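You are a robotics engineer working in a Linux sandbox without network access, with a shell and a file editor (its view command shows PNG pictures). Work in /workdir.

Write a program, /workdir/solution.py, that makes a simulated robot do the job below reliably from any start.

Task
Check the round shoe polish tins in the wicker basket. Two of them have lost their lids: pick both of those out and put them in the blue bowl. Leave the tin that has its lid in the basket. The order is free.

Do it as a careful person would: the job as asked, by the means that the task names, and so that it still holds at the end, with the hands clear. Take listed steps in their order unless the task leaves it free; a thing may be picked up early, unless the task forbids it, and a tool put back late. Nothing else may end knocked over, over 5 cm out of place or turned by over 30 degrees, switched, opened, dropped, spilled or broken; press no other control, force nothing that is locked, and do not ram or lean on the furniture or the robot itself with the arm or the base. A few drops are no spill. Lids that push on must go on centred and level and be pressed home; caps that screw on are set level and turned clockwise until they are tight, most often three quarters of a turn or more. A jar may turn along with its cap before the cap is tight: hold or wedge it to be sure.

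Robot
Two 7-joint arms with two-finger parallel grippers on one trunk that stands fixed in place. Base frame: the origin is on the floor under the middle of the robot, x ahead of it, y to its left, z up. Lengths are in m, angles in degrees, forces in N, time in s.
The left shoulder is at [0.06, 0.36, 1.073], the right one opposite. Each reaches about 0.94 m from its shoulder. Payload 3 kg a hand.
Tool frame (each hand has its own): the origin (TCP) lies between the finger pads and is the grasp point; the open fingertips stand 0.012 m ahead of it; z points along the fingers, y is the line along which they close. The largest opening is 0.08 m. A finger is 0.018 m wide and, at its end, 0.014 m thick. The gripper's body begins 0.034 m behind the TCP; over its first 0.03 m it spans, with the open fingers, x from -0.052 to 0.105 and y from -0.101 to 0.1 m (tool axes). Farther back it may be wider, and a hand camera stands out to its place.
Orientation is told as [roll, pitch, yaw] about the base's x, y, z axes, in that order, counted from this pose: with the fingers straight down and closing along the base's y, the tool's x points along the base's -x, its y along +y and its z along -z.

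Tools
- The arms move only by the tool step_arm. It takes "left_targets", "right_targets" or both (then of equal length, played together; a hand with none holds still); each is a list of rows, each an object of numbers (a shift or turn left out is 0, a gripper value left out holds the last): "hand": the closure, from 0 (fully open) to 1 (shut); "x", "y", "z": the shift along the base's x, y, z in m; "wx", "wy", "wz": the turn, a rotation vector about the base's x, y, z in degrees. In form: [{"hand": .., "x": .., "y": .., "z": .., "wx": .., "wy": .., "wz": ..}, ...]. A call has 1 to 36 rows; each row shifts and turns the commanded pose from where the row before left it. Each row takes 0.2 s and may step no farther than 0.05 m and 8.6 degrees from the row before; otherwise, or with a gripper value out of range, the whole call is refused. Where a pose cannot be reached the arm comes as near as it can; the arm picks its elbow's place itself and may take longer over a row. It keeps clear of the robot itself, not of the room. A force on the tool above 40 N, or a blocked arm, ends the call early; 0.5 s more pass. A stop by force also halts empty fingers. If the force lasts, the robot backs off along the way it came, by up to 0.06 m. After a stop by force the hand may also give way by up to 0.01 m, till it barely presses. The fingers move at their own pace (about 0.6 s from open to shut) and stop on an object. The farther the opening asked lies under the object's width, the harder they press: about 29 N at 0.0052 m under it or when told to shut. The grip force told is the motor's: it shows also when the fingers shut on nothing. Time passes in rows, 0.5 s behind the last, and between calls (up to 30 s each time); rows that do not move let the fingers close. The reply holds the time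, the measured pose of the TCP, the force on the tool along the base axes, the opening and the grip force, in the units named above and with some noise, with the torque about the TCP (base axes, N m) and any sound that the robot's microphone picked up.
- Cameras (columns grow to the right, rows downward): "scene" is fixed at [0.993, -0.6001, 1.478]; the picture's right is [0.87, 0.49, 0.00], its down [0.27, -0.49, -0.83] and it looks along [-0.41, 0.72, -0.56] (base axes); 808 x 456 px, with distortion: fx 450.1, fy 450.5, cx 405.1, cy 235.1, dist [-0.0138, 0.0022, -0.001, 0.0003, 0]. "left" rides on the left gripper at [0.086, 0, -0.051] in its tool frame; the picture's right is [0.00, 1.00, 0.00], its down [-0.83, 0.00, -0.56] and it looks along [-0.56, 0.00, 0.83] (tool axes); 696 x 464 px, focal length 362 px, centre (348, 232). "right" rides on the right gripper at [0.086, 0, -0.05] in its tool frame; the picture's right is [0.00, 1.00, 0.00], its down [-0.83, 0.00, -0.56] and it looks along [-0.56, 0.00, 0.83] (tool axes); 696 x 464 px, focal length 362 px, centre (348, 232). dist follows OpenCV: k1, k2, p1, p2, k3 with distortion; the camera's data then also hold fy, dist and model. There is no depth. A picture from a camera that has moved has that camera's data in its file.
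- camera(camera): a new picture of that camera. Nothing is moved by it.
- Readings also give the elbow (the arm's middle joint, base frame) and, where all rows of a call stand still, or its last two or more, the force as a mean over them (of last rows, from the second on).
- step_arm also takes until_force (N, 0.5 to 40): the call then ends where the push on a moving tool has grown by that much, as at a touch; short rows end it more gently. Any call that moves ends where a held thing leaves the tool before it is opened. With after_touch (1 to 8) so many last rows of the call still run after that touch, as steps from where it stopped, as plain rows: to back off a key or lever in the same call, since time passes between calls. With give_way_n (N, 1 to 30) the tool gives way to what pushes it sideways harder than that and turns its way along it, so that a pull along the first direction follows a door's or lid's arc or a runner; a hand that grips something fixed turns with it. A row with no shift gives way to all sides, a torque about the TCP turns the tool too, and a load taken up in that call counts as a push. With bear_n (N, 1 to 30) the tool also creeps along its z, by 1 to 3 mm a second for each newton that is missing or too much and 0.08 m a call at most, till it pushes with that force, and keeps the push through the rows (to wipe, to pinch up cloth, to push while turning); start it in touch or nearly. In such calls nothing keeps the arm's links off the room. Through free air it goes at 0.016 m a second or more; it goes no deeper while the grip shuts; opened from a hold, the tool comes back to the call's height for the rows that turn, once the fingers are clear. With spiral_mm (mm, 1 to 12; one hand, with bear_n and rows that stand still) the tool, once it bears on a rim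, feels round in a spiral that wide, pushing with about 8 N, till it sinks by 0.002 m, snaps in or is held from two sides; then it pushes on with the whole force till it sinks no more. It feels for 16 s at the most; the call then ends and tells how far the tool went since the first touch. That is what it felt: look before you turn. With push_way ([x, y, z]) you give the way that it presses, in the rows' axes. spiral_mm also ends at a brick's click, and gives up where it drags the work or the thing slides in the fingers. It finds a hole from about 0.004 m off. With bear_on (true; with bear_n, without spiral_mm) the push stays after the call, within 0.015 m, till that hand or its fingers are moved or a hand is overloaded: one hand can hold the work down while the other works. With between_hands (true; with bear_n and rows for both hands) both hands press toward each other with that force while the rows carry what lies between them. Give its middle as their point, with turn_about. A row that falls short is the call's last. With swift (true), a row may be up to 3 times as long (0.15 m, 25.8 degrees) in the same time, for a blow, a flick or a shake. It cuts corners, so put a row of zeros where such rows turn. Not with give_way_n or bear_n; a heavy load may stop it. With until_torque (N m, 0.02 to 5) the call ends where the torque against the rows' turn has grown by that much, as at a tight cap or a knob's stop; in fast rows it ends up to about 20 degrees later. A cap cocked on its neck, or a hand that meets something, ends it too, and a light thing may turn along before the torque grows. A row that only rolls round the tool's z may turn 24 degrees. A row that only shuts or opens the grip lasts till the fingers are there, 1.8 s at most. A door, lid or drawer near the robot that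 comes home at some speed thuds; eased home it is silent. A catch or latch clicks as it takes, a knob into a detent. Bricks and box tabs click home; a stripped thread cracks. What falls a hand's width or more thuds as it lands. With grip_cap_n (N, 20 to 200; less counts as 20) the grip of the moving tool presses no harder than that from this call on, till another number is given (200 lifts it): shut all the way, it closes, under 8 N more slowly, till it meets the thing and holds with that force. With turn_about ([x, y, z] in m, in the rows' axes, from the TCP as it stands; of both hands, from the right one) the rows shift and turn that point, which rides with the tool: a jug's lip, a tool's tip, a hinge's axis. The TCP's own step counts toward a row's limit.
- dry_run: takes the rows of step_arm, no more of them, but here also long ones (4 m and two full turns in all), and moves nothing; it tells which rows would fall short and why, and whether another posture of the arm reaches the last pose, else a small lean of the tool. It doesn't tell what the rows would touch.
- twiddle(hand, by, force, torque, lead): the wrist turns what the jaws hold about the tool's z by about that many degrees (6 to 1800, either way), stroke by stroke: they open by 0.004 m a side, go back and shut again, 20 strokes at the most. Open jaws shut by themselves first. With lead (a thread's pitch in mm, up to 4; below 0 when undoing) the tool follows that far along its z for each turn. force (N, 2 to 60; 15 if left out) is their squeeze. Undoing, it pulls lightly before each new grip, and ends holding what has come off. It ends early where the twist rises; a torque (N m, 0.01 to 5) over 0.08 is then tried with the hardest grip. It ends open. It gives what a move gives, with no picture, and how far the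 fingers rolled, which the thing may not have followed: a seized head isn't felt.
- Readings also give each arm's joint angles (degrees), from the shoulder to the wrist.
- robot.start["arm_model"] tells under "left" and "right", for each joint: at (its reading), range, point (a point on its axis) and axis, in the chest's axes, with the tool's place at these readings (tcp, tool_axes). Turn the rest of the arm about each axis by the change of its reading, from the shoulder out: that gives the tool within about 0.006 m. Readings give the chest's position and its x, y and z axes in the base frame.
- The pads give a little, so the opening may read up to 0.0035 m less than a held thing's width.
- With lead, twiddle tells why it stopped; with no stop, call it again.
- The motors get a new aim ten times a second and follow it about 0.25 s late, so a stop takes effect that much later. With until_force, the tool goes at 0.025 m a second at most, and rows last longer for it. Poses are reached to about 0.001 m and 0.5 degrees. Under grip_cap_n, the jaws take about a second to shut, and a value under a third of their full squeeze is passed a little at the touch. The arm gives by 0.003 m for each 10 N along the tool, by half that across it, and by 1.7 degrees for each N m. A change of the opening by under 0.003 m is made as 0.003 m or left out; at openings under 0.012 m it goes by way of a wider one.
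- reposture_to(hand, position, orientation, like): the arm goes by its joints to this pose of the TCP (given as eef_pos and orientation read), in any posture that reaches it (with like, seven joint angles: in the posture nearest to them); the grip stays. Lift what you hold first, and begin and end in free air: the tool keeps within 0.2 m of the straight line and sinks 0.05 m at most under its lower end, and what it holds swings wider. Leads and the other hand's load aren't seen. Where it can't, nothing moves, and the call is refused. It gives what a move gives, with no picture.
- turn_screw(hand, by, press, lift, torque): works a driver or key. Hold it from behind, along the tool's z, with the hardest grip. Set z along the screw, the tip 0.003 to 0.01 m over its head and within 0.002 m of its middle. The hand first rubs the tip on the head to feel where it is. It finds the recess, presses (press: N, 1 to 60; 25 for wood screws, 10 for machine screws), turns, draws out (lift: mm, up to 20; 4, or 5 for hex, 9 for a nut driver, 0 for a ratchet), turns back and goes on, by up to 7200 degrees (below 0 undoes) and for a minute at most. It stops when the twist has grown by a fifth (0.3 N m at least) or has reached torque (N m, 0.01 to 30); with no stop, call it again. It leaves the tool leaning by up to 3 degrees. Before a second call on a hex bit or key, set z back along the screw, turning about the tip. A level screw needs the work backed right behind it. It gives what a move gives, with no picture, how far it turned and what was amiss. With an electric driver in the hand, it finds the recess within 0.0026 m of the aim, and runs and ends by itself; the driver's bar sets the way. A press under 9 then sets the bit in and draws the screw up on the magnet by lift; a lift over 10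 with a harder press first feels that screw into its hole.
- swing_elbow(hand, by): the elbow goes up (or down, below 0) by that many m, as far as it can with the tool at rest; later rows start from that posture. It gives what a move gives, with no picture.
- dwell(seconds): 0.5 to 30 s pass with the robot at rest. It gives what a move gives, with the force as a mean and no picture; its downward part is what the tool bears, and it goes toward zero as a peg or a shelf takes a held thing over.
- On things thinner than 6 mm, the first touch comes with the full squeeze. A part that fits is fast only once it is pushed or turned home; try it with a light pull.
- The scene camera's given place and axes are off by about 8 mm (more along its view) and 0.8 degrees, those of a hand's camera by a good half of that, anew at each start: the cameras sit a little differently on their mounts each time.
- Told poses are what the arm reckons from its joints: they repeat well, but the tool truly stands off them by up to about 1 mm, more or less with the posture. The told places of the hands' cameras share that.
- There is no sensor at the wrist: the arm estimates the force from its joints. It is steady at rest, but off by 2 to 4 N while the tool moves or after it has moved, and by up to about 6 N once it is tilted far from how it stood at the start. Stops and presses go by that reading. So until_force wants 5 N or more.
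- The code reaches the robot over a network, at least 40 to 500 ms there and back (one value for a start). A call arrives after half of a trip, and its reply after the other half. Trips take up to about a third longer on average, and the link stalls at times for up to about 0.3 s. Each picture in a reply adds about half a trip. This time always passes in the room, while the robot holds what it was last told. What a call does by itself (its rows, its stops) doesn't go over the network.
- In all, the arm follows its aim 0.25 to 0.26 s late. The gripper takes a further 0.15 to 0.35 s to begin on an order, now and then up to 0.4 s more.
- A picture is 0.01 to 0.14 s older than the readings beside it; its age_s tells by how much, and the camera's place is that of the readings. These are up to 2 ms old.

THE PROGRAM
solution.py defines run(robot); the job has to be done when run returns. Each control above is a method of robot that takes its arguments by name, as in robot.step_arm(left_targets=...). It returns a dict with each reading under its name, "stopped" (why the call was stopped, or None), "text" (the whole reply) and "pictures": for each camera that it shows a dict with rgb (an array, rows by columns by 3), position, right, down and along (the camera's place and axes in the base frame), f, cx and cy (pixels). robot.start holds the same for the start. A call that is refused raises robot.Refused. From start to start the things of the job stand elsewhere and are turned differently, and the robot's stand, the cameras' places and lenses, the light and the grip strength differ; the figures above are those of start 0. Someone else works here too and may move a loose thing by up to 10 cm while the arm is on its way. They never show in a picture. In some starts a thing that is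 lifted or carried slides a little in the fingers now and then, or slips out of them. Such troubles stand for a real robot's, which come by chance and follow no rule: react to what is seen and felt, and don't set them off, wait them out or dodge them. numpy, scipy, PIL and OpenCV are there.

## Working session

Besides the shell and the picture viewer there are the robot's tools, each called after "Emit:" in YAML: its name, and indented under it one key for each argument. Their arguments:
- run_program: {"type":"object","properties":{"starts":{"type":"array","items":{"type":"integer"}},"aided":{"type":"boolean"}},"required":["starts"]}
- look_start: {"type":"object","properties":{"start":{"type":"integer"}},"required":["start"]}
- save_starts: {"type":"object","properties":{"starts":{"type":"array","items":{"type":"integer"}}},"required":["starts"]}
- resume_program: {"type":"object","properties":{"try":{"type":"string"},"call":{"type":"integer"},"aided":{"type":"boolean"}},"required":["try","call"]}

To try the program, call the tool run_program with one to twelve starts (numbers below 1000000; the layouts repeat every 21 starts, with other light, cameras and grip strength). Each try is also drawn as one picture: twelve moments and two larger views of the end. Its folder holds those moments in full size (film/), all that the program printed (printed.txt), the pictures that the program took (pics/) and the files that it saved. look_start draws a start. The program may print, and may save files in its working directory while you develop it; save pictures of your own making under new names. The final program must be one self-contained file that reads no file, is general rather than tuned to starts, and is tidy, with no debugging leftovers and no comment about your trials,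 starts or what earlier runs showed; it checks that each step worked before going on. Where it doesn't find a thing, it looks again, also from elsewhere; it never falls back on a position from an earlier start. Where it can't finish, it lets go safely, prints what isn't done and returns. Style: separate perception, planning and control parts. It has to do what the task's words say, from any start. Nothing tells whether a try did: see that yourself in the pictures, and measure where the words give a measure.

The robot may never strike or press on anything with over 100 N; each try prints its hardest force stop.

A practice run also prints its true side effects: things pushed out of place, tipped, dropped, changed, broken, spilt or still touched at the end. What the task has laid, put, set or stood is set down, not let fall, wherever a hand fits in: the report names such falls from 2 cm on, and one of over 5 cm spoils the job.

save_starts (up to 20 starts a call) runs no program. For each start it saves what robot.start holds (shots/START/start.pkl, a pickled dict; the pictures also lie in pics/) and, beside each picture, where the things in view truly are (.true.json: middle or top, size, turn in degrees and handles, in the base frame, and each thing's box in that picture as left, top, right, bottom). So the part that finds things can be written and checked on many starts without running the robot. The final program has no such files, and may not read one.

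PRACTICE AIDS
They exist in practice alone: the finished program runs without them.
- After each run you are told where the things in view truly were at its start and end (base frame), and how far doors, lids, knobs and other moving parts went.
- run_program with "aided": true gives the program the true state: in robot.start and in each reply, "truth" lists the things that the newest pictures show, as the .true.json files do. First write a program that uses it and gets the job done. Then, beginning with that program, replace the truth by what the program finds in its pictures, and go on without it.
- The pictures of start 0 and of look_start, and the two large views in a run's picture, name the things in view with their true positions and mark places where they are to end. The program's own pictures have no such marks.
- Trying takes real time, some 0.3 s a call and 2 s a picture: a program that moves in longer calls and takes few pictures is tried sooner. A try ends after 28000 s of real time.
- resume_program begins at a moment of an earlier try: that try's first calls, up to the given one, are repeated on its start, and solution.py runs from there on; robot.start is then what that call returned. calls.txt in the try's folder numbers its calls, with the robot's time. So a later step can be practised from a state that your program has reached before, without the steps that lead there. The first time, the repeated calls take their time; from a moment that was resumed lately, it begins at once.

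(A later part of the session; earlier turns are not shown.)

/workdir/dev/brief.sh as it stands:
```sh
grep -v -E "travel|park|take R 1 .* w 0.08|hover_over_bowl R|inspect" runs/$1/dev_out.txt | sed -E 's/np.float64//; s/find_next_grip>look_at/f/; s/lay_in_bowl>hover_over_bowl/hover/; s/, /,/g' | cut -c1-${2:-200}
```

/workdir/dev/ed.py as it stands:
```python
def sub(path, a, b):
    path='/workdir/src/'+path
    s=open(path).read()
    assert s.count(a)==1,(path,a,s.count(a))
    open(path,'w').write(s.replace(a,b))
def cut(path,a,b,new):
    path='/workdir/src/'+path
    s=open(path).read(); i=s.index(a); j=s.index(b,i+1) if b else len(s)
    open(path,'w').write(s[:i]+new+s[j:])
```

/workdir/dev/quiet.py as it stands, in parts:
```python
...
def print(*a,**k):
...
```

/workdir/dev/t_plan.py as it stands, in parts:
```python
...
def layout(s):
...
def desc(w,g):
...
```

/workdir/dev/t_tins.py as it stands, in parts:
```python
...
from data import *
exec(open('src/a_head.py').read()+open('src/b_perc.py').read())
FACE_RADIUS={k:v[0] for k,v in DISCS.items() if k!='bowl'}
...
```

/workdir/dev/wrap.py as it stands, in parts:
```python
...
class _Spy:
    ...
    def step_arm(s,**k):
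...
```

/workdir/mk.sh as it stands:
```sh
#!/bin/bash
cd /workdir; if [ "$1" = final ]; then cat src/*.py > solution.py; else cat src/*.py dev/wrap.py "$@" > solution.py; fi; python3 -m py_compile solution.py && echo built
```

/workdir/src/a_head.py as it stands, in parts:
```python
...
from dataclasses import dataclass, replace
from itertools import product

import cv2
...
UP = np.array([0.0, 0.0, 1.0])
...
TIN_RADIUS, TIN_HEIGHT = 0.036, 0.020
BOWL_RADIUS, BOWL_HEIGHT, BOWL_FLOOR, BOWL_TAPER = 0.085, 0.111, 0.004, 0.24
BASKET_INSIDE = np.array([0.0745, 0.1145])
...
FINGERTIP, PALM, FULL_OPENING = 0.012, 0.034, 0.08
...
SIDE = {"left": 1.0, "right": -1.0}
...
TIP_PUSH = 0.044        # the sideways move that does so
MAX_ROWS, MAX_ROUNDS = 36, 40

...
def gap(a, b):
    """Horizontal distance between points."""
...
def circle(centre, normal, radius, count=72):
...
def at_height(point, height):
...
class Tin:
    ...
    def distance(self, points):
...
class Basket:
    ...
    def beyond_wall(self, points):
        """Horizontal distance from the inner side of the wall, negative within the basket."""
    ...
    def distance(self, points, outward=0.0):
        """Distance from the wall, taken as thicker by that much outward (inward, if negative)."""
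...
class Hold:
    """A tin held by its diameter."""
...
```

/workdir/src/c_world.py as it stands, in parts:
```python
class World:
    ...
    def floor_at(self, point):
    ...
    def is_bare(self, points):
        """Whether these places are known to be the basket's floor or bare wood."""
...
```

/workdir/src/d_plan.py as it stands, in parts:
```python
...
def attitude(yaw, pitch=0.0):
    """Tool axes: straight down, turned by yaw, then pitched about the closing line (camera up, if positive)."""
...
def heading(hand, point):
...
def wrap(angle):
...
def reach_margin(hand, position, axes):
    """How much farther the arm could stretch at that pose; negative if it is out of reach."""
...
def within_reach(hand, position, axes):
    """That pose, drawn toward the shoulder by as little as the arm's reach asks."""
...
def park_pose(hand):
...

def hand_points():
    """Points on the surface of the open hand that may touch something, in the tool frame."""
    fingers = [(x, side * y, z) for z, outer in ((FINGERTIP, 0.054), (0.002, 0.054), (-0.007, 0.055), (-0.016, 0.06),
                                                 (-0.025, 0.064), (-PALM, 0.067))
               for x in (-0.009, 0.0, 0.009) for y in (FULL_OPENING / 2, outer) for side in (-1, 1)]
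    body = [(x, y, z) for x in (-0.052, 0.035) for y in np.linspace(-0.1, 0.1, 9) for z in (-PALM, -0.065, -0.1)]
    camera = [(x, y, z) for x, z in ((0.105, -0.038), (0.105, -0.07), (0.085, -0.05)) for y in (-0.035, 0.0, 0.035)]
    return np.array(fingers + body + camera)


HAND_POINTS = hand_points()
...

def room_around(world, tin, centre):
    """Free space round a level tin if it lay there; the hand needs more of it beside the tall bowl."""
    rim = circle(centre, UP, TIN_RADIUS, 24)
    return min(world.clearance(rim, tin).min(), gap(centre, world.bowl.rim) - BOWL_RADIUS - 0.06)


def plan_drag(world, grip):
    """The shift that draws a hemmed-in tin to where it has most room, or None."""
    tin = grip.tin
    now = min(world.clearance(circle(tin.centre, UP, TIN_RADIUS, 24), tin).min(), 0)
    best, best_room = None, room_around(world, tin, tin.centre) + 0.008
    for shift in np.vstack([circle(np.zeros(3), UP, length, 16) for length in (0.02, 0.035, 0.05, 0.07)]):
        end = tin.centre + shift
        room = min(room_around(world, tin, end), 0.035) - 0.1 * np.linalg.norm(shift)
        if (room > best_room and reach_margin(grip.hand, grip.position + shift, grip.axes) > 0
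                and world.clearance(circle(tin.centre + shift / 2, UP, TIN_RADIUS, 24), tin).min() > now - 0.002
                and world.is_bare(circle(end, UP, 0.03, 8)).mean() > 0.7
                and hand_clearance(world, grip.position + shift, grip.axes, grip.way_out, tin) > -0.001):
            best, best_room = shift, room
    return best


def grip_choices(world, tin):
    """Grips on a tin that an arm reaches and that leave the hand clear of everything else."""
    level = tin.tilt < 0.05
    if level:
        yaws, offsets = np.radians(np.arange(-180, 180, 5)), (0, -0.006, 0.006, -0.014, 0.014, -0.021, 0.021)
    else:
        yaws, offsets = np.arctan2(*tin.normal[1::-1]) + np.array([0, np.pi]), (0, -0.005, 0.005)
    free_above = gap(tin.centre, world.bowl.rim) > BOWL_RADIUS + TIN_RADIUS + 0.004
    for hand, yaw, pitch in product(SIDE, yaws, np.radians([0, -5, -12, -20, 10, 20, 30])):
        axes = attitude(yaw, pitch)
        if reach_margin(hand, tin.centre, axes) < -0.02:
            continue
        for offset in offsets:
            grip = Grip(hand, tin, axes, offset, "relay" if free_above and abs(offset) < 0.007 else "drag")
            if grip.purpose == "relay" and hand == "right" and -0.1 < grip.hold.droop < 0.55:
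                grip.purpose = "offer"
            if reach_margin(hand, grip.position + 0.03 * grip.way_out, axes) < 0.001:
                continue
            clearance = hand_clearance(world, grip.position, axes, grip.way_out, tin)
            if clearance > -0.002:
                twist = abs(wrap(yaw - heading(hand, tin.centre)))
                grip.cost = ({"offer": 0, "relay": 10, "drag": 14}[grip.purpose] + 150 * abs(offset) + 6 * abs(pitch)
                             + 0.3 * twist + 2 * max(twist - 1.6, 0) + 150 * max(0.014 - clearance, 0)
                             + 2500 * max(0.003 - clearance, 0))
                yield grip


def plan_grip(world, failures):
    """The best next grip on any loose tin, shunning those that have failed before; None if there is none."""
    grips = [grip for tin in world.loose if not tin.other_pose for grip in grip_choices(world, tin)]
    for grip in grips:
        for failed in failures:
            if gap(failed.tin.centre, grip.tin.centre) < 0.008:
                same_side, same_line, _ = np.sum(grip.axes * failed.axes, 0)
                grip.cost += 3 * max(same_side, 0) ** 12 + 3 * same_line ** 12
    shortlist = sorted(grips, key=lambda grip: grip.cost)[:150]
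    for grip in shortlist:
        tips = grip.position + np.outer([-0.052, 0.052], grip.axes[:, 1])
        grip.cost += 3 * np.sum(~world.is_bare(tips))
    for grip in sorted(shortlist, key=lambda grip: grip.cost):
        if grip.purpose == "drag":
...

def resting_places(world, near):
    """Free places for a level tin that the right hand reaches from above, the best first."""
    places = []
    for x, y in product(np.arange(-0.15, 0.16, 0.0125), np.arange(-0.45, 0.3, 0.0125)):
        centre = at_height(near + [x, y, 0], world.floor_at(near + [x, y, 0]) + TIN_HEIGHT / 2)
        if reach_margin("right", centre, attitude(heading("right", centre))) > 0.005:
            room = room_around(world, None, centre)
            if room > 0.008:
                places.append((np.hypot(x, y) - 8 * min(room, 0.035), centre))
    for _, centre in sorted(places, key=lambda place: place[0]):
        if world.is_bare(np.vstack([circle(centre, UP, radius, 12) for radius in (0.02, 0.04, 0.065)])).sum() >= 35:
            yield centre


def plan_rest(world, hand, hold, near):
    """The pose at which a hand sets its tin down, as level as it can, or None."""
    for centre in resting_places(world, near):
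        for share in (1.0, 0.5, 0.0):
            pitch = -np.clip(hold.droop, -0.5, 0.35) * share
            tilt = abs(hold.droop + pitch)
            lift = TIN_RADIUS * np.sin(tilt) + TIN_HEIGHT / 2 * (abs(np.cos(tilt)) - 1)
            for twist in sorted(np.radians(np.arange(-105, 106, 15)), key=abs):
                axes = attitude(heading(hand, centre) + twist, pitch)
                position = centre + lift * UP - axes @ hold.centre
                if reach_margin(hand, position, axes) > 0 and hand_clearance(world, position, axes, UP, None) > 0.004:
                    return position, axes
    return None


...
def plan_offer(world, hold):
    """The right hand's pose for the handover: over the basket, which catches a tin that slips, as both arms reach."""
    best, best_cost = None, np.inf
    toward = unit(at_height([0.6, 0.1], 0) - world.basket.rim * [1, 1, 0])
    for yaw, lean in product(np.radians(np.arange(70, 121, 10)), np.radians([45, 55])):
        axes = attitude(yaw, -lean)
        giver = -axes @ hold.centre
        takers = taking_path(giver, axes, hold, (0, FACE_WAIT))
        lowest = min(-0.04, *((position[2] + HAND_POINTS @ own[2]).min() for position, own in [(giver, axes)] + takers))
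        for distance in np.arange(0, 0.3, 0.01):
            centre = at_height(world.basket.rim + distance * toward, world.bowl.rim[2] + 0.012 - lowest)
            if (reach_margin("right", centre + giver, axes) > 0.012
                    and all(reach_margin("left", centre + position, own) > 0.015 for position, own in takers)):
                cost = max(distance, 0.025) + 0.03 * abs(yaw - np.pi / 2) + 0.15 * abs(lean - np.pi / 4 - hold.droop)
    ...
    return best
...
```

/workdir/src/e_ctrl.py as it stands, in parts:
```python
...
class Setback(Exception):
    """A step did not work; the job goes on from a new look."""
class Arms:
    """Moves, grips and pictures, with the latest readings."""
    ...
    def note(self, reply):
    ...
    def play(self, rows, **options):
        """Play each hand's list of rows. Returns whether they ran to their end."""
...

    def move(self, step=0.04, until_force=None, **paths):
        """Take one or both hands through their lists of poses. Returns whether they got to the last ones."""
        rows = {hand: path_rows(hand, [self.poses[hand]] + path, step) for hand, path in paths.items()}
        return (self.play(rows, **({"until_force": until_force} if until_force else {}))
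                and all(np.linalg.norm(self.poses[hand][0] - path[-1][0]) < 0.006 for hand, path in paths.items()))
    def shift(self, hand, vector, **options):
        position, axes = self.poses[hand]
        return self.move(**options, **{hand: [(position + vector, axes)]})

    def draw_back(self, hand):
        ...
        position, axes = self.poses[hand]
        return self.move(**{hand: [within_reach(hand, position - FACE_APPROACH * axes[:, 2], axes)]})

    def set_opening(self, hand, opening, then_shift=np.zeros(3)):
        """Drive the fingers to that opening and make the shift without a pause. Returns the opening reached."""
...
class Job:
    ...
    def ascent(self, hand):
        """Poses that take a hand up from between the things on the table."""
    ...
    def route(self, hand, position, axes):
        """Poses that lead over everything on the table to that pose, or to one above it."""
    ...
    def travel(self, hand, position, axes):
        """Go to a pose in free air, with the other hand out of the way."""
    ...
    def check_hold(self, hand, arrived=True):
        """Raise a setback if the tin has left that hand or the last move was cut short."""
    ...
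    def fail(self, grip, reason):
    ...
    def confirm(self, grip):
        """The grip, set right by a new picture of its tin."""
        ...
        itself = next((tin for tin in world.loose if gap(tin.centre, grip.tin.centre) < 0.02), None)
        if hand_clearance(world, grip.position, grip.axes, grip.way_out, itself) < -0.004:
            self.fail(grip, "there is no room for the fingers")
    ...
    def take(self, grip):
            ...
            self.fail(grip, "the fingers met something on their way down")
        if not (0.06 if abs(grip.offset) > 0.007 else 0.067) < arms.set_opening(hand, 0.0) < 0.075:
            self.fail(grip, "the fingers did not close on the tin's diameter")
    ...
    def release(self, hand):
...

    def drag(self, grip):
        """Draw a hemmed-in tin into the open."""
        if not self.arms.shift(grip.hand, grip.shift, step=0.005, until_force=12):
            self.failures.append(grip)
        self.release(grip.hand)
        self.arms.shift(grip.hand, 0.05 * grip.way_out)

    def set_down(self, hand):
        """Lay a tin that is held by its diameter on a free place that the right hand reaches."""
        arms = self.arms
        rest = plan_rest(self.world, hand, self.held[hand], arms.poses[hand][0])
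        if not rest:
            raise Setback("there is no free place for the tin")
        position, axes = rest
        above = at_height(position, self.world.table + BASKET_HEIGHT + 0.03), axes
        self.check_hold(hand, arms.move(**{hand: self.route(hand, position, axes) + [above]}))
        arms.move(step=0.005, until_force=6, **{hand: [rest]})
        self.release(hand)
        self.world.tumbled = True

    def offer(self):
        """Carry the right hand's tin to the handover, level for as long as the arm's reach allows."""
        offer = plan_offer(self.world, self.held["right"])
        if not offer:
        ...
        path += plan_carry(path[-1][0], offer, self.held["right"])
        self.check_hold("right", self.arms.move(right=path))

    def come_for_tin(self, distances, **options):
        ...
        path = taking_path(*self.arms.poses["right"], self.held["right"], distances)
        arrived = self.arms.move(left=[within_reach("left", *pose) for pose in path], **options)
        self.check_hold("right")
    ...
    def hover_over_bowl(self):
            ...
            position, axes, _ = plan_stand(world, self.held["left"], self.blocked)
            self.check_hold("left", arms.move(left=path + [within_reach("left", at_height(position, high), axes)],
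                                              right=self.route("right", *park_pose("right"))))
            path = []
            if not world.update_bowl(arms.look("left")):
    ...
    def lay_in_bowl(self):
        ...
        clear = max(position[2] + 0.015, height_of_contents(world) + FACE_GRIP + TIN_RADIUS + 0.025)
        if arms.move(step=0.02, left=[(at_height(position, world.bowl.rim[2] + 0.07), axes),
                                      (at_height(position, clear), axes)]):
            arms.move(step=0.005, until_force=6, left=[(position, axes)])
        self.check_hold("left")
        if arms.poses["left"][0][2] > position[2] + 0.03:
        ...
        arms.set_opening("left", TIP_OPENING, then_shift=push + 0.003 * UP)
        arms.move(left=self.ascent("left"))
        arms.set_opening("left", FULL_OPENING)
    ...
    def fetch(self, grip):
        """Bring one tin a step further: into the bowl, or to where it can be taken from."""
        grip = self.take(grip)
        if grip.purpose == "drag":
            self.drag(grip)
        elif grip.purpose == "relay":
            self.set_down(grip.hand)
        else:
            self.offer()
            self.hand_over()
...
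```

```bash
cd /workdir && rm -rf src_v3 && cp -r src src_v3 && cat > /tmp/e.py <<'E'
import sys,re; sys.path.insert(0,'dev')
from ed import *
sub('a_head.py','from itertools import product\n','from functools import lru_cache\nfrom itertools import product\n')
sub('a_head.py','''MAX_ROWS,''','''SLIDE_OPENING = 0.05    # at which both fingertips rest on a tin's rim
MAX_ROWS,''')
cut('d_plan.py','def hand_points():','def room_around(','''@lru_cache
def hand_points(opening=FULL_OPENING):
    """Points on the surface of the hand that may touch something, in the tool frame."""
    profile = ((FINGERTIP, 0.009, 0.014), (0.002, 0.009, 0.014), (-0.007, 0.009, 0.015), (-0.016, 0.011, 0.021),
               (-0.025, 0.011, 0.025), (-PALM, 0.011, 0.027))
    fingers = [(x, side * (opening / 2 + y), z) for z, half_width, thickness in profile
               for x in (-half_width, 0.0, half_width) for y in (0.0, thickness) for side in (-1, 1)]
    body = [(x, y, z) for x in (-0.052, 0.035) for y in np.linspace(-0.1, 0.1, 9) for z in (-PALM, -0.065, -0.1)]
    camera = [(x, y, z) for x, z in ((0.105, -0.038), (0.105, -0.07), (0.085, -0.05)) for y in (-0.035, 0.0, 0.035)]
    return np.array(fingers + body + camera)


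def hand_clearance(world, position, axes, way=UP, but=None, opening=FULL_OPENING):
    """Least distance of the hand from anything, as it comes to that pose against the direction way."""
    points = position + hand_points(opening) @ axes.T
    swept = points + np.array([0, 0.012, 0.025, 0.045, 0.08])[:, None, None] * way
    far_side = -0.025 * np.sign(world.basket.beyond_wall(position))   # so that no finger straddles the wall
    return min(world.clearance(swept, but).min(), world.basket.distance(swept, far_side).min(),
               points[:, 2].min() - world.floor_at(position) + 0.006)


@dataclass(eq=False)
class Grip:
    """Where a hand goes for a tin, and what for.

    It takes the tin by its diameter to "offer" it to the other hand, to "relay" it to a better place or to
    "drag" it into the open; or it rests its fingertips on the tin's rim to "slide" it there.
    """
    hand: str
    tin: Tin
    axes: np.ndarray
    offset: float        # of the fingers from the tin's middle, along the tool's x
    purpose: str
    cost: float = 0.0
    shift: np.ndarray = None   # of a drag or a slide

    @property
    def lifts(self):
        return self.purpose in ("offer", "relay")

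    @property
    def opening(self):
        return SLIDE_OPENING if self.purpose == "slide" else FULL_OPENING

    @property
    def position(self):
        rise = TIN_HEIGHT / 2 + FINGERTIP if self.purpose == "slide" else 0.004
        rise = max(rise + 0.006 * abs(self.axes[2, 0]), self.tin.half_height - PALM + 0.002)
        return self.tin.centre + rise * UP + self.offset * self.axes[:, 0] * [1, 1, 0]

    @property
    def way_out(self):
        return UP if self.lifts else -self.axes[:, 2]

    def pose_at(self, height):
        """The pose at that height on the hand's way in."""
        return self.position + (height - self.position[2]) * self.way_out / self.way_out[2], self.axes

    def clearance(self, world, itself, shift=0.0):
        return hand_clearance(world, self.position + shift, self.axes, self.way_out, itself, self.opening)

    @property
    def hold(self):
        x, _, z = self.tin.normal @ self.axes
        return Hold(self.tin.face, (self.tin.centre - self.position) @ self.axes, np.arctan2(-x, -z))


''')
sub('d_plan.py','def plan_drag(world, grip):','def plan_shift(world, grip):')
sub('d_plan.py','''                and hand_clearance(world, grip.position + shift, grip.axes, grip.way_out, tin) > -0.001):''','''                and grip.clearance(world, tin, shift) > 0):''')
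cut('d_plan.py','def grip_choices(','def resting_places(','''def grip_choices(world, tin):
    """Grips on a tin, from all sides, that an arm may reach."""
    if tin.tilt < 0.05:
        yaws = np.radians(np.arange(-180, 180, 7.5))
        others = list(product((-0.014, 0.014), ["drag"])) + list(product((0, -0.018, 0.018), ["slide"]))
    else:
        yaws, others = np.arctan2(*tin.normal[1::-1]) + np.array([0, np.pi]), []
    free_above = gap(tin.centre, world.bowl.rim) > BOWL_RADIUS + TIN_RADIUS + 0.004
    kinds = list(product((0, -0.006, 0.006), ["relay" if free_above else "drag"])) + others
    for hand, yaw, pitch in product(SIDE, yaws, np.radians([0, -5, -12, -20, -30, 10, 20, 30])):
        axes = attitude(yaw, pitch)
        twist = abs(wrap(yaw - heading(hand, tin.centre)))
        for offset, purpose in kinds if reach_margin(hand, tin.centre, axes) > -0.02 else ():
            grip = Grip(hand, tin, axes, offset, purpose)
            if purpose == "relay" and hand == "right" and -0.1 < grip.hold.droop < 0.55:
                grip.purpose = "offer"
            grip.cost = ({"offer": 0, "slide": 5, "relay": 10, "drag": 14}[grip.purpose] + 150 * abs(offset)
                         + 6 * abs(pitch) + 0.3 * twist + 2 * max(twist - 1.6, 0))
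            yield grip


def rated_grips(world, failures):
    """The grips that leave the hand clear of everything else; tight ones and ones like failed ones cost more."""
    for grip in (grip for tin in world.loose if not tin.other_pose for grip in grip_choices(world, tin)):
        if reach_margin(grip.hand, grip.position + 0.03 * grip.way_out, grip.axes) < 0.001:
            continue
        clearance = grip.clearance(world, grip.tin)
        if clearance > -0.002:
            grip.cost += 150 * max(0.014 - clearance, 0) + 2500 * max(0.0045 - clearance, 0)
            for failed in failures:
                if gap(failed.tin.centre, grip.tin.centre) < 0.008:
                    same_side, same_line, _ = np.maximum(np.sum(grip.axes * failed.axes, 0), [0, -1, 0]) ** 12
                    grip.cost += 3 * (same_side + same_line + (grip.purpose == failed.purpose))
            yield grip


def plan_grip(world, failures):
    """The best next grip on any loose tin, or None."""
    grips = sorted(rated_grips(world, failures), key=lambda grip: grip.cost)
    shortlist = [grip for grip in grips if grip.lifts][:100] + [grip for grip in grips if not grip.lifts][:60]
    for grip in shortlist:
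        tips = grip.position + np.outer([-0.052, 0.052], grip.axes[:, 1])
        grip.cost += 3 * np.sum(~world.is_bare(tips)) * (grip.purpose != "slide")
    for grip in sorted(shortlist, key=lambda grip: grip.cost):
        grip.shift = None if grip.lifts else plan_shift(world, grip)
        if grip.lifts or grip.shift is not None:
            return grip
    return None


''')
sub('d_plan.py','hand_clearance(world, position, axes, UP, None) > 0.004','hand_clearance(world, position, axes) > 0.004')
sub('d_plan.py','''        lowest = min(-0.04, *((position[2] + HAND_POINTS @ own[2]).min() for position, own in [(giver, axes)] + takers))
''','''        lowest = min(-0.04, *(np.min(place[2] + hand_points() @ own[2]) for place, own in [(giver, axes)] + takers))
''')
sub('d_plan.py','''centre + position, own) > 0.015 for position, own in takers''','''centre + place, own) > 0.015 for place, own in takers''')
# move(paths, ...)
sub('e_ctrl.py','''    def move(self, step=0.04, until_force=None, **paths):''','''    def move(self, paths, step=0.04, **options):''')
sub('e_ctrl.py','''self.play(rows, **({"until_force": until_force} if until_force else {}))''','''self.play(rows, **options)''')
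sub('e_ctrl.py','self.move(**options, **{hand: [(position + vector, axes)]})','self.move({hand: [(position + vector, axes)]}, **options)')
p='/workdir/src/e_ctrl.py'; s=open(p).read()
s=s.replace('move(**{','move({')
s=s.replace('arms.move(right=path)','arms.move({"right": path})')
s=s.replace('self.arms.move(left=[within_reach("left", *pose) for pose in path], **options)','self.arms.move({"left": [within_reach("left", *pose) for pose in path]}, **options)')
s=s.replace('arms.move(step=0.005, until_force=6, **{hand: [rest]})','arms.move({hand: [rest]}, step=0.005, until_force=6)')
s=s.replace('arms.move(left=self.ascent("left"))','arms.move({"left": self.ascent("left")})')
open(p,'w').write(s)
sub('e_ctrl.py','''            self.check_hold("left", arms.move(left=path + [within_reach("left", at_height(position, high), axes)],
                                              right=self.route("right", *park_pose("right"))))
''','''            path.append(within_reach("left", at_height(position, high), axes))
            self.check_hold("left", arms.move({"left": path, "right": self.route("right", *park_pose("right"))}))
''')
sub('e_ctrl.py','''        if arms.move(step=0.02, left=[(at_height(position, world.bowl.rim[2] + 0.07), axes),
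                                      (at_height(position, clear), axes)]):
            arms.move(step=0.005, until_force=6, left=[(position, axes)])
''','''        if arms.move({"left": [(at_height(position, z), axes) for z in (world.bowl.rim[2] + 0.07, clear)]}, step=0.02):
            arms.move({"left": [(position, axes)]}, step=0.005, until_force=6)
''')
cut('e_ctrl.py','        if hand_clearance(world, grip.position','        if not (0.06 if','''        if grip.clearance(world, itself) < -0.004:
            self.fail(grip, "there is no room for the fingers")
        return grip

    def come_above(self, grip):
        """Bring the open hand over a tin and look at it from there."""
        self.arms.set_opening(grip.hand, FULL_OPENING)
        if not self.travel(grip.hand, *grip.pose_at(self.safe_height)):
            self.fail(grip, "the hand did not get above the tin")
        return self.confirm(grip)

    def take(self, grip):
        """Close a hand on a tin, after a last look from close by."""
        arms, hand = self.arms, grip.hand
        close_by = grip.tin.centre[2] + grip.tin.half_height + FINGERTIP + 0.012
        if not arms.move({hand: [grip.pose_at(close_by)]}, step=0.01, until_force=7):
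            self.fail(grip, "the hand did not get near the tin")
        grip = self.confirm(grip)
        if not arms.move({hand: [grip.pose_at(close_by), (grip.position, grip.axes)]}, step=0.005, until_force=7):
            self.fail(grip, "the fingers met something on their way down")
''')
sub('e_ctrl.py','''        if not (0.06 if abs(grip.offset) > 0.007 else 0.067) < arms.set_opening(hand, 0.0) < 0.075:''','''        if not (0.067 if grip.lifts else 0.062) < arms.set_opening(hand, 0.0) < 0.075:''')
cut('e_ctrl.py','    def drag(self, grip):','    def set_down(','''    def drag(self, grip):
        """Draw the gripped tin into the open; the next look tells whether it got there."""
        self.failures.append(grip)
        self.arms.shift(grip.hand, grip.shift, step=0.005, until_force=12)
        self.release(grip.hand)
        self.arms.shift(grip.hand, 0.05 * grip.way_out)

    def slide(self, grip):
        """Draw a tin into the open with a light push on its rim; the next look tells whether it got there."""
        arms, hand = self.arms, grip.hand
        self.failures.append(grip)
        arms.set_opening(hand, grip.opening)
        arms.move({hand: [grip.pose_at(grip.position[2] - 0.008)]}, step=0.005, until_force=6)
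        landed = arms.stopped and abs(arms.poses[hand][0][2] - grip.position[2]) < 0.006
        if landed:
            arms.shift(hand, grip.shift, step=0.004, bear_n=8, push_way=[0, 0, -1])
        self.left_at = arms.poses[hand][0]
        arms.shift(hand, 0.05 * grip.way_out)
        arms.set_opening(hand, FULL_OPENING)
        if not landed:
            raise Setback("the fingertips did not land on the tin")

''')
sub('e_ctrl.py','''        grip = self.take(grip)
        if grip.purpose == "drag":
            self.drag(grip)
        elif grip.purpose == "relay":
            self.set_down(grip.hand)
        else:
            self.offer()''','''        grip = self.come_above(grip)
        if grip.purpose == "slide":
            self.slide(grip)
        elif grip.purpose == "drag":
            self.drag(self.take(grip))
        elif grip.purpose == "relay":
            self.set_down(self.take(grip).hand)
        else:
            self.take(grip)
            self.offer()''')
E
python3 /tmp/e.py && ./mk.sh && grep -n "move(" src/e_ctrl.py | cut -c1-150; cat dev/t_plan.py
```

```text
built
50:    def move(self, paths, step=0.04, **options):
58:        return self.move({hand: [(position + vector, axes)]}, **options)
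63:        return self.move({hand: [within_reach(hand, position - FACE_APPROACH * axes[:, 2], axes)]})
107:                or self.arms.move({hand: self.route(hand, *park_pose(hand))}))
111:        return self.park(other(hand)) and self.arms.move({hand: self.route(hand, position, axes)})
222:        if not arms.move({hand: [grip.pose_at(close_by)]}, step=0.01, until_force=7):
225:        if not arms.move({hand: [grip.pose_at(close_by), (grip.position, grip.axes)]}, step=0.005, until_force=7):
249:        arms.move({hand: [grip.pose_at(grip.position[2] - 0.008)]}, step=0.005, until_force=6)
267:        self.check_hold(hand, arms.move({hand: self.route(hand, position, axes) + [above]}))
268:        arms.move({hand: [rest]}, step=0.005, until_force=6)
279:        self.check_hold("right", self.arms.move({"right": path}))
284:        arrived = self.arms.move({"left": [within_reach("left", *pose) for pose in path]}, **options)
313:            self.check_hold("left", arms.move({"left": path, "right": self.route("right", *park_pose("right"))}))
329:        if arms.move({"left": [(at_height(position, z), axes) for z in (world.bowl.rim[2] + 0.07, clear)]}, step=0.02):
330:            arms.move({"left": [(position, axes)]}, step=0.005, until_force=6)
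338:        arms.move({"left": self.ascent("left")})
368:                arms.move({hand: self.ascent(hand)})
import sys,time; sys.path.insert(0,'dev')
from data import *
exec(''.join(open(f).read() for f in sorted(glob.glob('src/*.py'))))
def layout(s):
    T={}
    for c in['scene','left','right']:
        for t in json.load(open(f'shots/{s}/pics/000_{c}.true.json'))['things']: T[(t['name'],tuple(t['centre']))]=t
    g=lambda n:[np.array(k[1]) for k in T if k[0]==n]
    w=World(); w.table=0.86; w.bowl=Bowl(at_height(g('drip bowl')[0],0.971))
    tins=sorted(g('brown shoe polish tin'),key=lambda c:-c[1]); b=tins[0]+[0.015,-0.055,0]
    w.basket=Basket(at_height(b,0.905),0.); w.loose=[Tin('polish',b+d,UP) for d in([-.015,.055,0],[.018,-.02,0])]; w.lidded=Tin('lid',b+[-.038,-.078,.003],UP)
    return w
def desc(w,g):
    if not g: return None
    y=lean_and_yaw(g.hand,g.position,g.axes)
    return f"{g.hand} {g.purpose} rel{np.round((g.tin.centre-w.basket.rim)[:2]*1e3)} yaw{np.degrees(y[3]):.0f} pitch{np.degrees(np.arcsin(g.axes[2,0])):.0f} off{g.offset*1e3:.0f} cl{1e3*hand_clearance(w,g.position,g.axes,g.way_out,g.tin):.1f} cost{g.cost:.1f} {'' if g.shift is None else np.round(g.shift[:2]*1e3)}"
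if __name__=='__main__':
  for s in range(20):
    w=layout(s); t0=time.time(); g=plan_grip(w,[]); d=desc(w,g); w.loose.remove(g.tin); g2=plan_grip(w,[]); o=plan_offer(w,g.hold)
    print(s,np.round(w.basket.rim[:2],2),np.round(w.bowl.rim[:2],2),d,'|',desc(w,g2),'| H',round(gap(o[0],w.bowl.rim),3),round(o[0][2],3),np.round(np.degrees(lean_and_yaw('right',*o)[3])),np.round(np.degrees(np.arccos(-o[1][2,2]))),round(time.time()-t0,1))
```

```bash
cd /workdir && sed -i 's/hand_clearance(w,g.position,g.axes,g.way_out,g.tin)/g.clearance(w,g.tin)/; s/round(gap(o\[0\],w.bowl.rim),3)/round(float(w.basket.beyond_wall(o[0])),3)/' dev/t_plan.py && python3 dev/t_plan.py | sed 's/np.float64//g' | cut -c1-210 && cat > dev/t_rand.py <<'E'
from t_plan import *
from multiprocessing import Pool
from collections import Counter
def one(a):
    k,mode=a; rng=np.random.default_rng(k); w=layout(k%20); w.is_bare=lambda p: (p[...,0]>w.basket.rim[0]-0.12)&(p[...,0]<w.basket.rim[0]+0.14)
    keep=w.loose[1:] if rng.random()<0.5 else []
    for _ in range(5000):
        if mode=='basket':
            u=np.clip(rng.uniform(-1.4,1.4,2),-1,1); c=at_height(w.basket.rim+np.r_[u*(BASKET_INSIDE-0.036),0],0.875)
        elif mode=='bowl':
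            an=rng.uniform(0,6.28); c=at_height(w.bowl.rim+rng.uniform(0.1,0.15)*np.array([np.cos(an),np.sin(an),0]),0.87)
        else: c=at_height(w.basket.rim+[rng.uniform(-0.08,0.12),rng.uniform(-0.25,0.3),0],0.87)
        if mode!='basket' and w.basket.beyond_wall(c)<0.042 or not w.is_bare(c) or gap(c,w.bowl.rim)<0.1: continue
        if all(gap(c,t.centre)>0.0725 for t in keep+[w.lidded]): break
    else: return None
    t=Tin('polish',c,UP); w.loose=keep+[t]; steps=[]; T=0; info=[]
    while w.loose and len(steps)<8:
        t0=time.time(); g=plan_grip(w,[]); T=max(T,time.time()-t0)
        if not g: steps.append('NONE'); break
        steps.append(g.purpose); info.append(desc(w,g))
        if g.purpose=='offer': w.loose.remove(g.tin)
        elif g.purpose=='relay':
            w.loose.remove(g.tin); r=plan_rest(w,g.hand,g.hold,g.position)
            if not r: steps.append('NOREST'); break
            w.loose.append(Tin('polish',r[0]+r[1]@g.hold.centre,UP))
        else: g.tin.centre=g.tin.centre+g.shift
    return k,tuple(s for s in steps if s!='offer'),T,np.round(c[:2],3),np.round((c-w.bowl.rim)[:2],3),info
if __name__=='__main__':
  for mode in sys.argv[2:]:
    R=[r for r in Pool(os.cpu_count()).map(one,[(k,mode) for k in range(int(sys.argv[1]))]) if r]
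    print(mode,Counter(r[1] for r in R),'time',round(max(r[2] for r in R),1))
    for r in [r for r in R if len(r[1])>2 or 'NONE' in r[1] or 'NOREST' in r[1]][:12]: print('  ',r[0],r[1],r[3],r[4],r[5][:1])
E
nproc; cd dev && cd .. && OMP_NUM_THREADS=1 timeout 500 python3 dev/t_rand.py 60 basket
```

```text
0 [ 0.82 -0.15] [0.78 0.23] right offer rel[-15.  55.] yaw-45 pitch0 off0 cl5.8 cost1.6  | right offer rel[ 18. -20.] yaw15 pitch0 off6 cl8.0 cost1.8  | H -0.042 1.03 100.0 45.0 2.0
1 [ 0.75 -0.2 ] [0.71 0.13] right offer rel[-15.  55.] yaw-45 pitch0 off0 cl5.8 cost1.6  | right offer rel[ 18. -20.] yaw8 pitch0 off0 cl8.0 cost0.9  | H -0.061 1.03 90.0 45.0 3.2
2 [ 0.7 -0.1] [0.7  0.18] right offer rel[-15.  55.] yaw-45 pitch0 off0 cl5.8 cost1.6  | right offer rel[ 18. -20.] yaw23 pitch0 off0 cl8.0 cost0.9  | H -0.074 1.03 90.0 45.0 4.9
3 [ 0.71 -0.1 ] [0.72 0.24] right offer rel[-15.  55.] yaw-45 pitch0 off0 cl5.8 cost1.6  | right offer rel[ 18. -20.] yaw23 pitch0 off0 cl8.0 cost0.9  | H -0.074 1.03 90.0 45.0 4.6
4 [ 0.72 -0.2 ] [0.74 0.24] right offer rel[-15.  55.] yaw-45 pitch0 off0 cl5.8 cost1.6  | right offer rel[ 18. -20.] yaw15 pitch0 off0 cl8.0 cost0.9  | H -0.074 1.03 90.0 45.0 4.2
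5 [ 0.78 -0.15] [0.77 0.26] right offer rel[-15.  55.] yaw-45 pitch0 off0 cl5.8 cost1.6  | right offer rel[ 18. -20.] yaw15 pitch0 off0 cl8.0 cost0.9  | H -0.069 1.03 100.0 45.0 3.1
6 [ 0.71 -0.15] [0.73 0.29] right offer rel[-15.  55.] yaw-45 pitch0 off0 cl5.8 cost1.6  | right offer rel[ 18. -20.] yaw15 pitch0 off0 cl8.0 cost0.9  | H -0.074 1.03 90.0 45.0 4.7
7 [ 0.66 -0.2 ] [0.66 0.19] right offer rel[-15.  55.] yaw-45 pitch0 off0 cl5.8 cost1.6  | right offer rel[ 18. -20.] yaw15 pitch0 off0 cl8.0 cost0.9  | H -0.074 1.03 90.0 45.0 4.8
8 [ 0.69 -0.15] [0.68 0.26] right offer rel[-15.  55.] yaw-45 pitch0 off0 cl5.8 cost1.6  | right offer rel[ 18. -20.] yaw15 pitch0 off0 cl8.0 cost0.9  | H -0.074 1.03 90.0 45.0 5.0
9 [ 0.73 -0.16] [0.68 0.36] right offer rel[-15.  55.] yaw-45 pitch0 off0 cl5.8 cost1.6  | right offer rel[ 18. -20.] yaw15 pitch0 off0 cl8.0 cost0.9  | H -0.074 1.03 90.0 45.0 4.3
10 [ 0.73 -0.16] [0.68 0.15] right offer rel[-15.  55.] yaw-45 pitch0 off0 cl5.8 cost1.6  | right offer rel[ 18. -20.] yaw15 pitch0 off0 cl8.0 cost0.9  | H -0.074 1.03 90.0 45.0 3.7
11 [ 0.78 -0.15] [0.77 0.24] right offer rel[-15.  55.] yaw-45 pitch0 off0 cl5.8 cost1.6  | right offer rel[ 18. -20.] yaw15 pitch0 off0 cl8.0 cost0.9  | H -0.069 1.03 100.0 45.0 3.1
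12 [ 0.76 -0.15] [0.73 0.12] right offer rel[-15.  55.] yaw-45 pitch0 off0 cl5.8 cost1.6  | right offer rel[ 18. -20.] yaw15 pitch0 off0 cl8.0 cost0.9  | H -0.064 1.03 90.0 45.0 3.3
13 [ 0.78 -0.09] [0.75 0.22] right offer rel[-15.  55.] yaw-45 pitch0 off0 cl5.8 cost1.6  | right offer rel[ 18. -20.] yaw15 pitch0 off0 cl8.0 cost0.9  | H -0.068 1.03 90.0 45.0 2.7
14 [ 0.73 -0.15] [0.72 0.24] right offer rel[-15.  55.] yaw-45 pitch0 off0 cl5.8 cost1.6  | right offer rel[ 18. -20.] yaw15 pitch0 off0 cl8.0 cost0.9  | H -0.074 1.03 90.0 45.0 3.2
15 [ 0.73 -0.1 ] [0.72 0.26] right offer rel[-15.  55.] yaw-45 pitch0 off0 cl5.8 cost1.6  | right offer rel[ 18. -20.] yaw22 pitch0 off0 cl8.0 cost0.9  | H -0.074 1.03 90.0 45.0 4.2
16 [ 0.78 -0.15] [0.69 0.31] right offer rel[-15.  55.] yaw-45 pitch0 off0 cl5.8 cost1.6  | right offer rel[ 18. -20.] yaw15 pitch0 off0 cl8.0 cost0.9  | H -0.069 1.03 100.0 45.0 2.9
17 [ 0.69 -0.2 ] [0.69 0.24] right offer rel[-15.  55.] yaw-45 pitch0 off0 cl5.8 cost1.6  | right offer rel[ 18. -20.] yaw15 pitch0 off0 cl8.0 cost0.9  | H -0.074 1.03 90.0 45.0 4.1
18 [ 0.83 -0.23] [0.8  0.13] right offer rel[-15.  55.] yaw-45 pitch0 off0 cl5.8 cost1.5  | right offer rel[ 18. -20.] yaw7 pitch0 off0 cl8.0 cost0.9  | H -0.024 1.03 110.0 45.0 1.9
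19 [ 0.65 -0.1 ] [0.68 0.15] right offer rel[-15.  55.] yaw-45 pitch0 off0 cl5.8 cost1.6  | right offer rel[ 18. -20.] yaw22 pitch0 off0 cl8.0 cost0.9  | H -0.074 1.03 90.0 45.0 5.5
2
basket Counter({('slide',): 31, (): 26, ('NONE',): 2, ('relay',): 1}) time 4.2
   1 ('NONE',) [ 0.786 -0.278] [ 0.076 -0.411] []
   59 ('NONE',) [ 0.687 -0.179] [ 0.007 -0.33 ] []
```

```bash
cd /workdir && cat > /tmp/e.py <<'E'
import sys,re; sys.path.insert(0,'dev')
from ed import *
cut('d_plan.py','def plan_shift(','def grip_choices(','''def freeing_shifts(world, tin):
    """Shifts that would draw a hemmed-in tin to where two fingers have more room beside it, the best first."""
    def worth(shift):
        beside = world.clearance(circle(tin.centre + shift, UP, 0.048, 24), tin).reshape(2, -1).min(0).max()
        return min(beside, 0.03) + min(room_around(world, tin, tin.centre + shift), 0.035) - 0.15 * gap(shift, UP)

    def clearance(shift):
        return world.clearance(circle(tin.centre + shift, UP, TIN_RADIUS, 24), tin).min()

    least_worth, least_clearance = worth(np.zeros(3)) + 0.008, min(clearance(0), 0) - 0.002
    shifts = np.vstack([circle(np.zeros(3), UP, length, 24) for length in (0.02, 0.035, 0.05, 0.07)])
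    return [shift for shift in sorted(shifts, key=worth, reverse=True)
            if worth(shift) > least_worth and min(clearance(shift / 2), clearance(shift)) > least_clearance
            and world.is_bare(circle(tin.centre + shift, UP, 0.03, 8)).mean() > 0.7][:12]


''')
cut('d_plan.py','def rated_grips(','def resting_places(','''def risk_of(world, grip, failures):
    """What a grip costs beyond its own: for little room, for unknown things under it and for being like failed ones."""
    if reach_margin(grip.hand, grip.position + 0.03 * grip.way_out, grip.axes) < 0.001:
        return np.inf
    clearance = grip.clearance(world, grip.tin)
    if clearance < -0.002:
        return np.inf
    risk = 150 * max(0.014 - clearance, 0) + 2500 * max(0.0045 - clearance, 0)
    risk += 3 * np.sum(~world.is_bare(grip.position + np.outer([-0.65, 0.65], grip.opening * grip.axes[:, 1])))
    for failed in failures:
        if gap(failed.tin.centre, grip.tin.centre) < 0.008:
            same_side, same_line, _ = np.maximum(np.sum(grip.axes * failed.axes, 0), [0, -1, 0]) ** 12
            risk += 3 * (same_side + same_line + (grip.purpose == failed.purpose))
    return risk


def plan_grip(world, failures):
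    """The best next grip on any loose tin, or None."""
    shifts = {tin: freeing_shifts(world, tin) for tin in world.loose if not tin.other_pose}
    best, best_cost = None, np.inf
    for grip in sorted((grip for tin in shifts for grip in grip_choices(world, tin)), key=lambda grip: grip.cost):
        if grip.cost >= best_cost:
            break
        cost = grip.cost + risk_of(world, grip, failures)
        if cost < best_cost and not grip.lifts:
            grip.shift = next((shift for shift in shifts[grip.tin] if grip.clearance(world, grip.tin, shift) > 0
                               and reach_margin(grip.hand, grip.position + shift, grip.axes) > 0), None)
        if cost < best_cost and (grip.lifts or grip.shift is not None):
            best, best_cost = grip, cost
    return best


''')
sub('d_plan.py','- 0.15 * gap(shift, UP)','- 0.15 * np.hypot(*shift[:2])')
sub('d_plan.py','''        return min(beside, 0.03) + min(room_around(world, tin, tin.centre + shift), 0.035) - 0.15 * np.hypot(*shift[:2])
''','''        around = room_around(world, tin, tin.centre + shift)
        return min(beside, 0.03) + min(around, 0.035) - 0.15 * np.linalg.norm(shift)
''')
E
python3 /tmp/e.py && OMP_NUM_THREADS=1 timeout 570 python3 dev/t_rand.py 120 basket bowl table
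```

```text
basket Counter({('slide',): 65, (): 55}) time 0.8
bowl Counter({('slide', 'relay'): 35, ('NONE',): 31, ('slide',): 25, (): 12, ('slide', 'relay', 'NOREST'): 8, ('slide', 'slide', 'relay'): 5, ('slide', 'slide'): 2, ('relay',): 2}) time 1.6
   0 ('slide', 'relay', 'NOREST') [0.764 0.334] [-0.013  0.101] ['left slide rel[-57. 484.] yaw90 pitch30 off0 cl9.4 cost8.6 [-10.  69.]']
   1 ('NONE',) [0.812 0.1  ] [ 0.102 -0.033] []
   4 ('slide', 'slide', 'relay') [0.853 0.303] [0.114 0.063] ['left slide rel[138. 503.] yaw-150 pitch10 off18 cl0.4 cost11.4 [-27.  64.]']
   8 ('slide', 'slide', 'relay') [0.8   0.249] [ 0.116 -0.01 ] ['right offer rel[ 18. -20.] yaw15 pitch0 off0 cl8.0 cost0.0 ']
   10 ('slide', 'relay', 'NOREST') [0.722 0.284] [0.037 0.136] ['left slide rel[ -8. 448.] yaw-98 pitch-5 off0 cl10.6 cost6.0 [39. 31.]']
   11 ('NONE',) [0.88 0.26] [0.106 0.019] ['right offer rel[ 18. -20.] yaw15 pitch0 off0 cl8.0 cost0.0 ']
   12 ('NONE',) [0.836 0.082] [ 0.103 -0.036] ['right offer rel[ 18. -20.] yaw15 pitch0 off0 cl8.0 cost0.0 ']
   13 ('NONE',) [0.836 0.107] [ 0.086 -0.111] []
   19 ('slide', 'slide', 'relay') [0.781 0.101] [ 0.101 -0.051] ['right offer rel[ 18. -20.] yaw22 pitch0 off0 cl8.0 cost0.0 ']
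   20 ('NONE',) [0.872 0.279] [0.095 0.046] ['right offer rel[ 18. -20.] yaw15 pitch0 off6 cl8.0 cost0.9 ']
   25 ('NONE',) [0.877 0.262] [0.111 0.   ] ['right offer rel[ 18. -20.] yaw15 pitch0 off0 cl8.0 cost0.0 ']
   31 ('NONE',) [0.896 0.296] [0.122 0.055] []
table Counter({(): 85, ('slide',): 12, ('NONE',): 9, ('relay',): 7, ('slide', 'relay'): 5, ('slide', 'slide', 'relay', 'NOREST'): 1, ('slide', 'slide', 'relay'): 1}) time 1.0
   18 ('NONE',) [0.897 0.021] [ 0.098 -0.111] ['right offer rel[ 18. -20.] yaw7 pitch0 off0 cl8.0 cost0.0 ']
   32 ('slide', 'slide', 'relay', 'NOREST') [0.876 0.132] [0.143 0.014] ['right offer rel[ 18. -20.] yaw15 pitch0 off0 cl8.0 cost0.0 ']
   38 ('NONE',) [0.877 0.035] [ 0.078 -0.097] ['right offer rel[ 18. -20.] yaw7 pitch0 off0 cl8.0 cost0.0 ']
   40 ('NONE',) [0.88  0.118] [ 0.103 -0.115] []
   52 ('NONE',) [0.871 0.093] [ 0.138 -0.025] []
   62 ('NONE',) [0.773 0.079] [ 0.07  -0.101] []
   72 ('NONE',) [0.873 0.099] [ 0.14  -0.019] []
   76 ('NONE',) [ 0.899 -0.025] [ 0.212 -0.331] []
   78 ('NONE',) [ 0.885 -0.01 ] [ 0.086 -0.142] ['right offer rel[ 18. -20.] yaw7 pitch0 off0 cl8.0 cost0.0 ']
   103 ('slide', 'slide', 'relay') [0.804 0.122] [ 0.085 -0.117] ['right offer rel[ 18. -20.] yaw23 pitch0 off0 cl8.0 cost0.0 ']
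   112 ('NONE',) [0.851 0.039] [ 0.118 -0.079] ['right offer rel[ 18. -20.] yaw15 pitch0 off0 cl8.0 cost0.0 ']
```

```bash
cd /workdir && cat > /tmp/e.py <<'E'
import sys,re; sys.path.insert(0,'dev')
from ed import *
sub('d_plan.py','attitude(heading("right", centre))) > 0.005','attitude(heading("right", centre), -0.2)) > 0.01')
E
python3 /tmp/e.py; cat > dev/resume.py <<'E'

def _before(spy):
    for h in SIDE:
        spy.r.step_arm(**{h+'_targets':[{'hand':0.0}]})
    a=Arms.__new__(Arms); a.robot=spy.r; a.poses,a.openings={},{}; a.note(spy.r.dwell(seconds=0.5))
    for h in SIDE:
        a.shift(h,max(0,1.05-a.poses[h][0][2])*UP+1e-3); a.move({h:[park_pose(h)]})
    spy.start=dict(spy.r.dwell(seconds=0.5),pictures={h:spy.r.camera(camera=h)['pictures'][h] for h in SIDE})
E
./mk.sh dev/resume.py
```

```text
built
```

Emit:
resume_program:
  try: "runs/020_start30"
  call: 68
  aided: true

```text
start 30: the program ran to its end; ended at 255 s after 68 calls; force stops 0; side effects: none; picture: runs/022_start30/film.png
truly, at the start (base frame, m): brown shoe polish tin middle [0.715, -0.105, 0.875], turned -90.0 degrees; drip bowl middle [0.685, 0.358, 0.915], turned -54.0 degrees; brown shoe polish tin middle [0.748, -0.18, 0.875], turned -90.0 degrees; black shoe polish tin lid middle [0.692, -0.238, 0.883], turned -90.0 degrees; black shoe polish tin middle [0.692, -0.238, 0.875], turned -90.0 degrees; welcome basket middle [0.73, -0.16, 0.882], turned -90.0 degrees
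truly, at the end (base frame, m): brown shoe polish tin middle [0.677, 0.355, 0.894], turned -7.0 degrees; drip bowl middle [0.685, 0.358, 0.915], turned -53.0 degrees; brown shoe polish tin middle [0.676, 0.355, 0.874], turned -11.0 degrees; black shoe polish tin lid middle [0.698, -0.23, 0.883], turned -93.0 degrees; black shoe polish tin middle [0.698, -0.23, 0.875], turned -93.0 degrees
truly, parts that move: UV steriliser start button slides from 0 (shut) to 2 (open) mm: -0 at the start, -0 to -0 on the way, -0 at the end; battery charger switch turns from -7 (shut) to 7 (open) degrees: -7 at the start, -7 to -7 on the way, -7 at the end; ultrasonic cleaner timer turns from 0 (shut) to 120 (open) degrees: 0 at the start, 0 to 0 on the way, 0 at the end; ultrasonic cleaner start button slides from 0 (shut) to 2 (open) mm: -0 at the start, -0 to -0 on the way, -0 at the end
Trying again: the tin slipped out of the right hand.
Done: both lidless tins are in the bowl.
```

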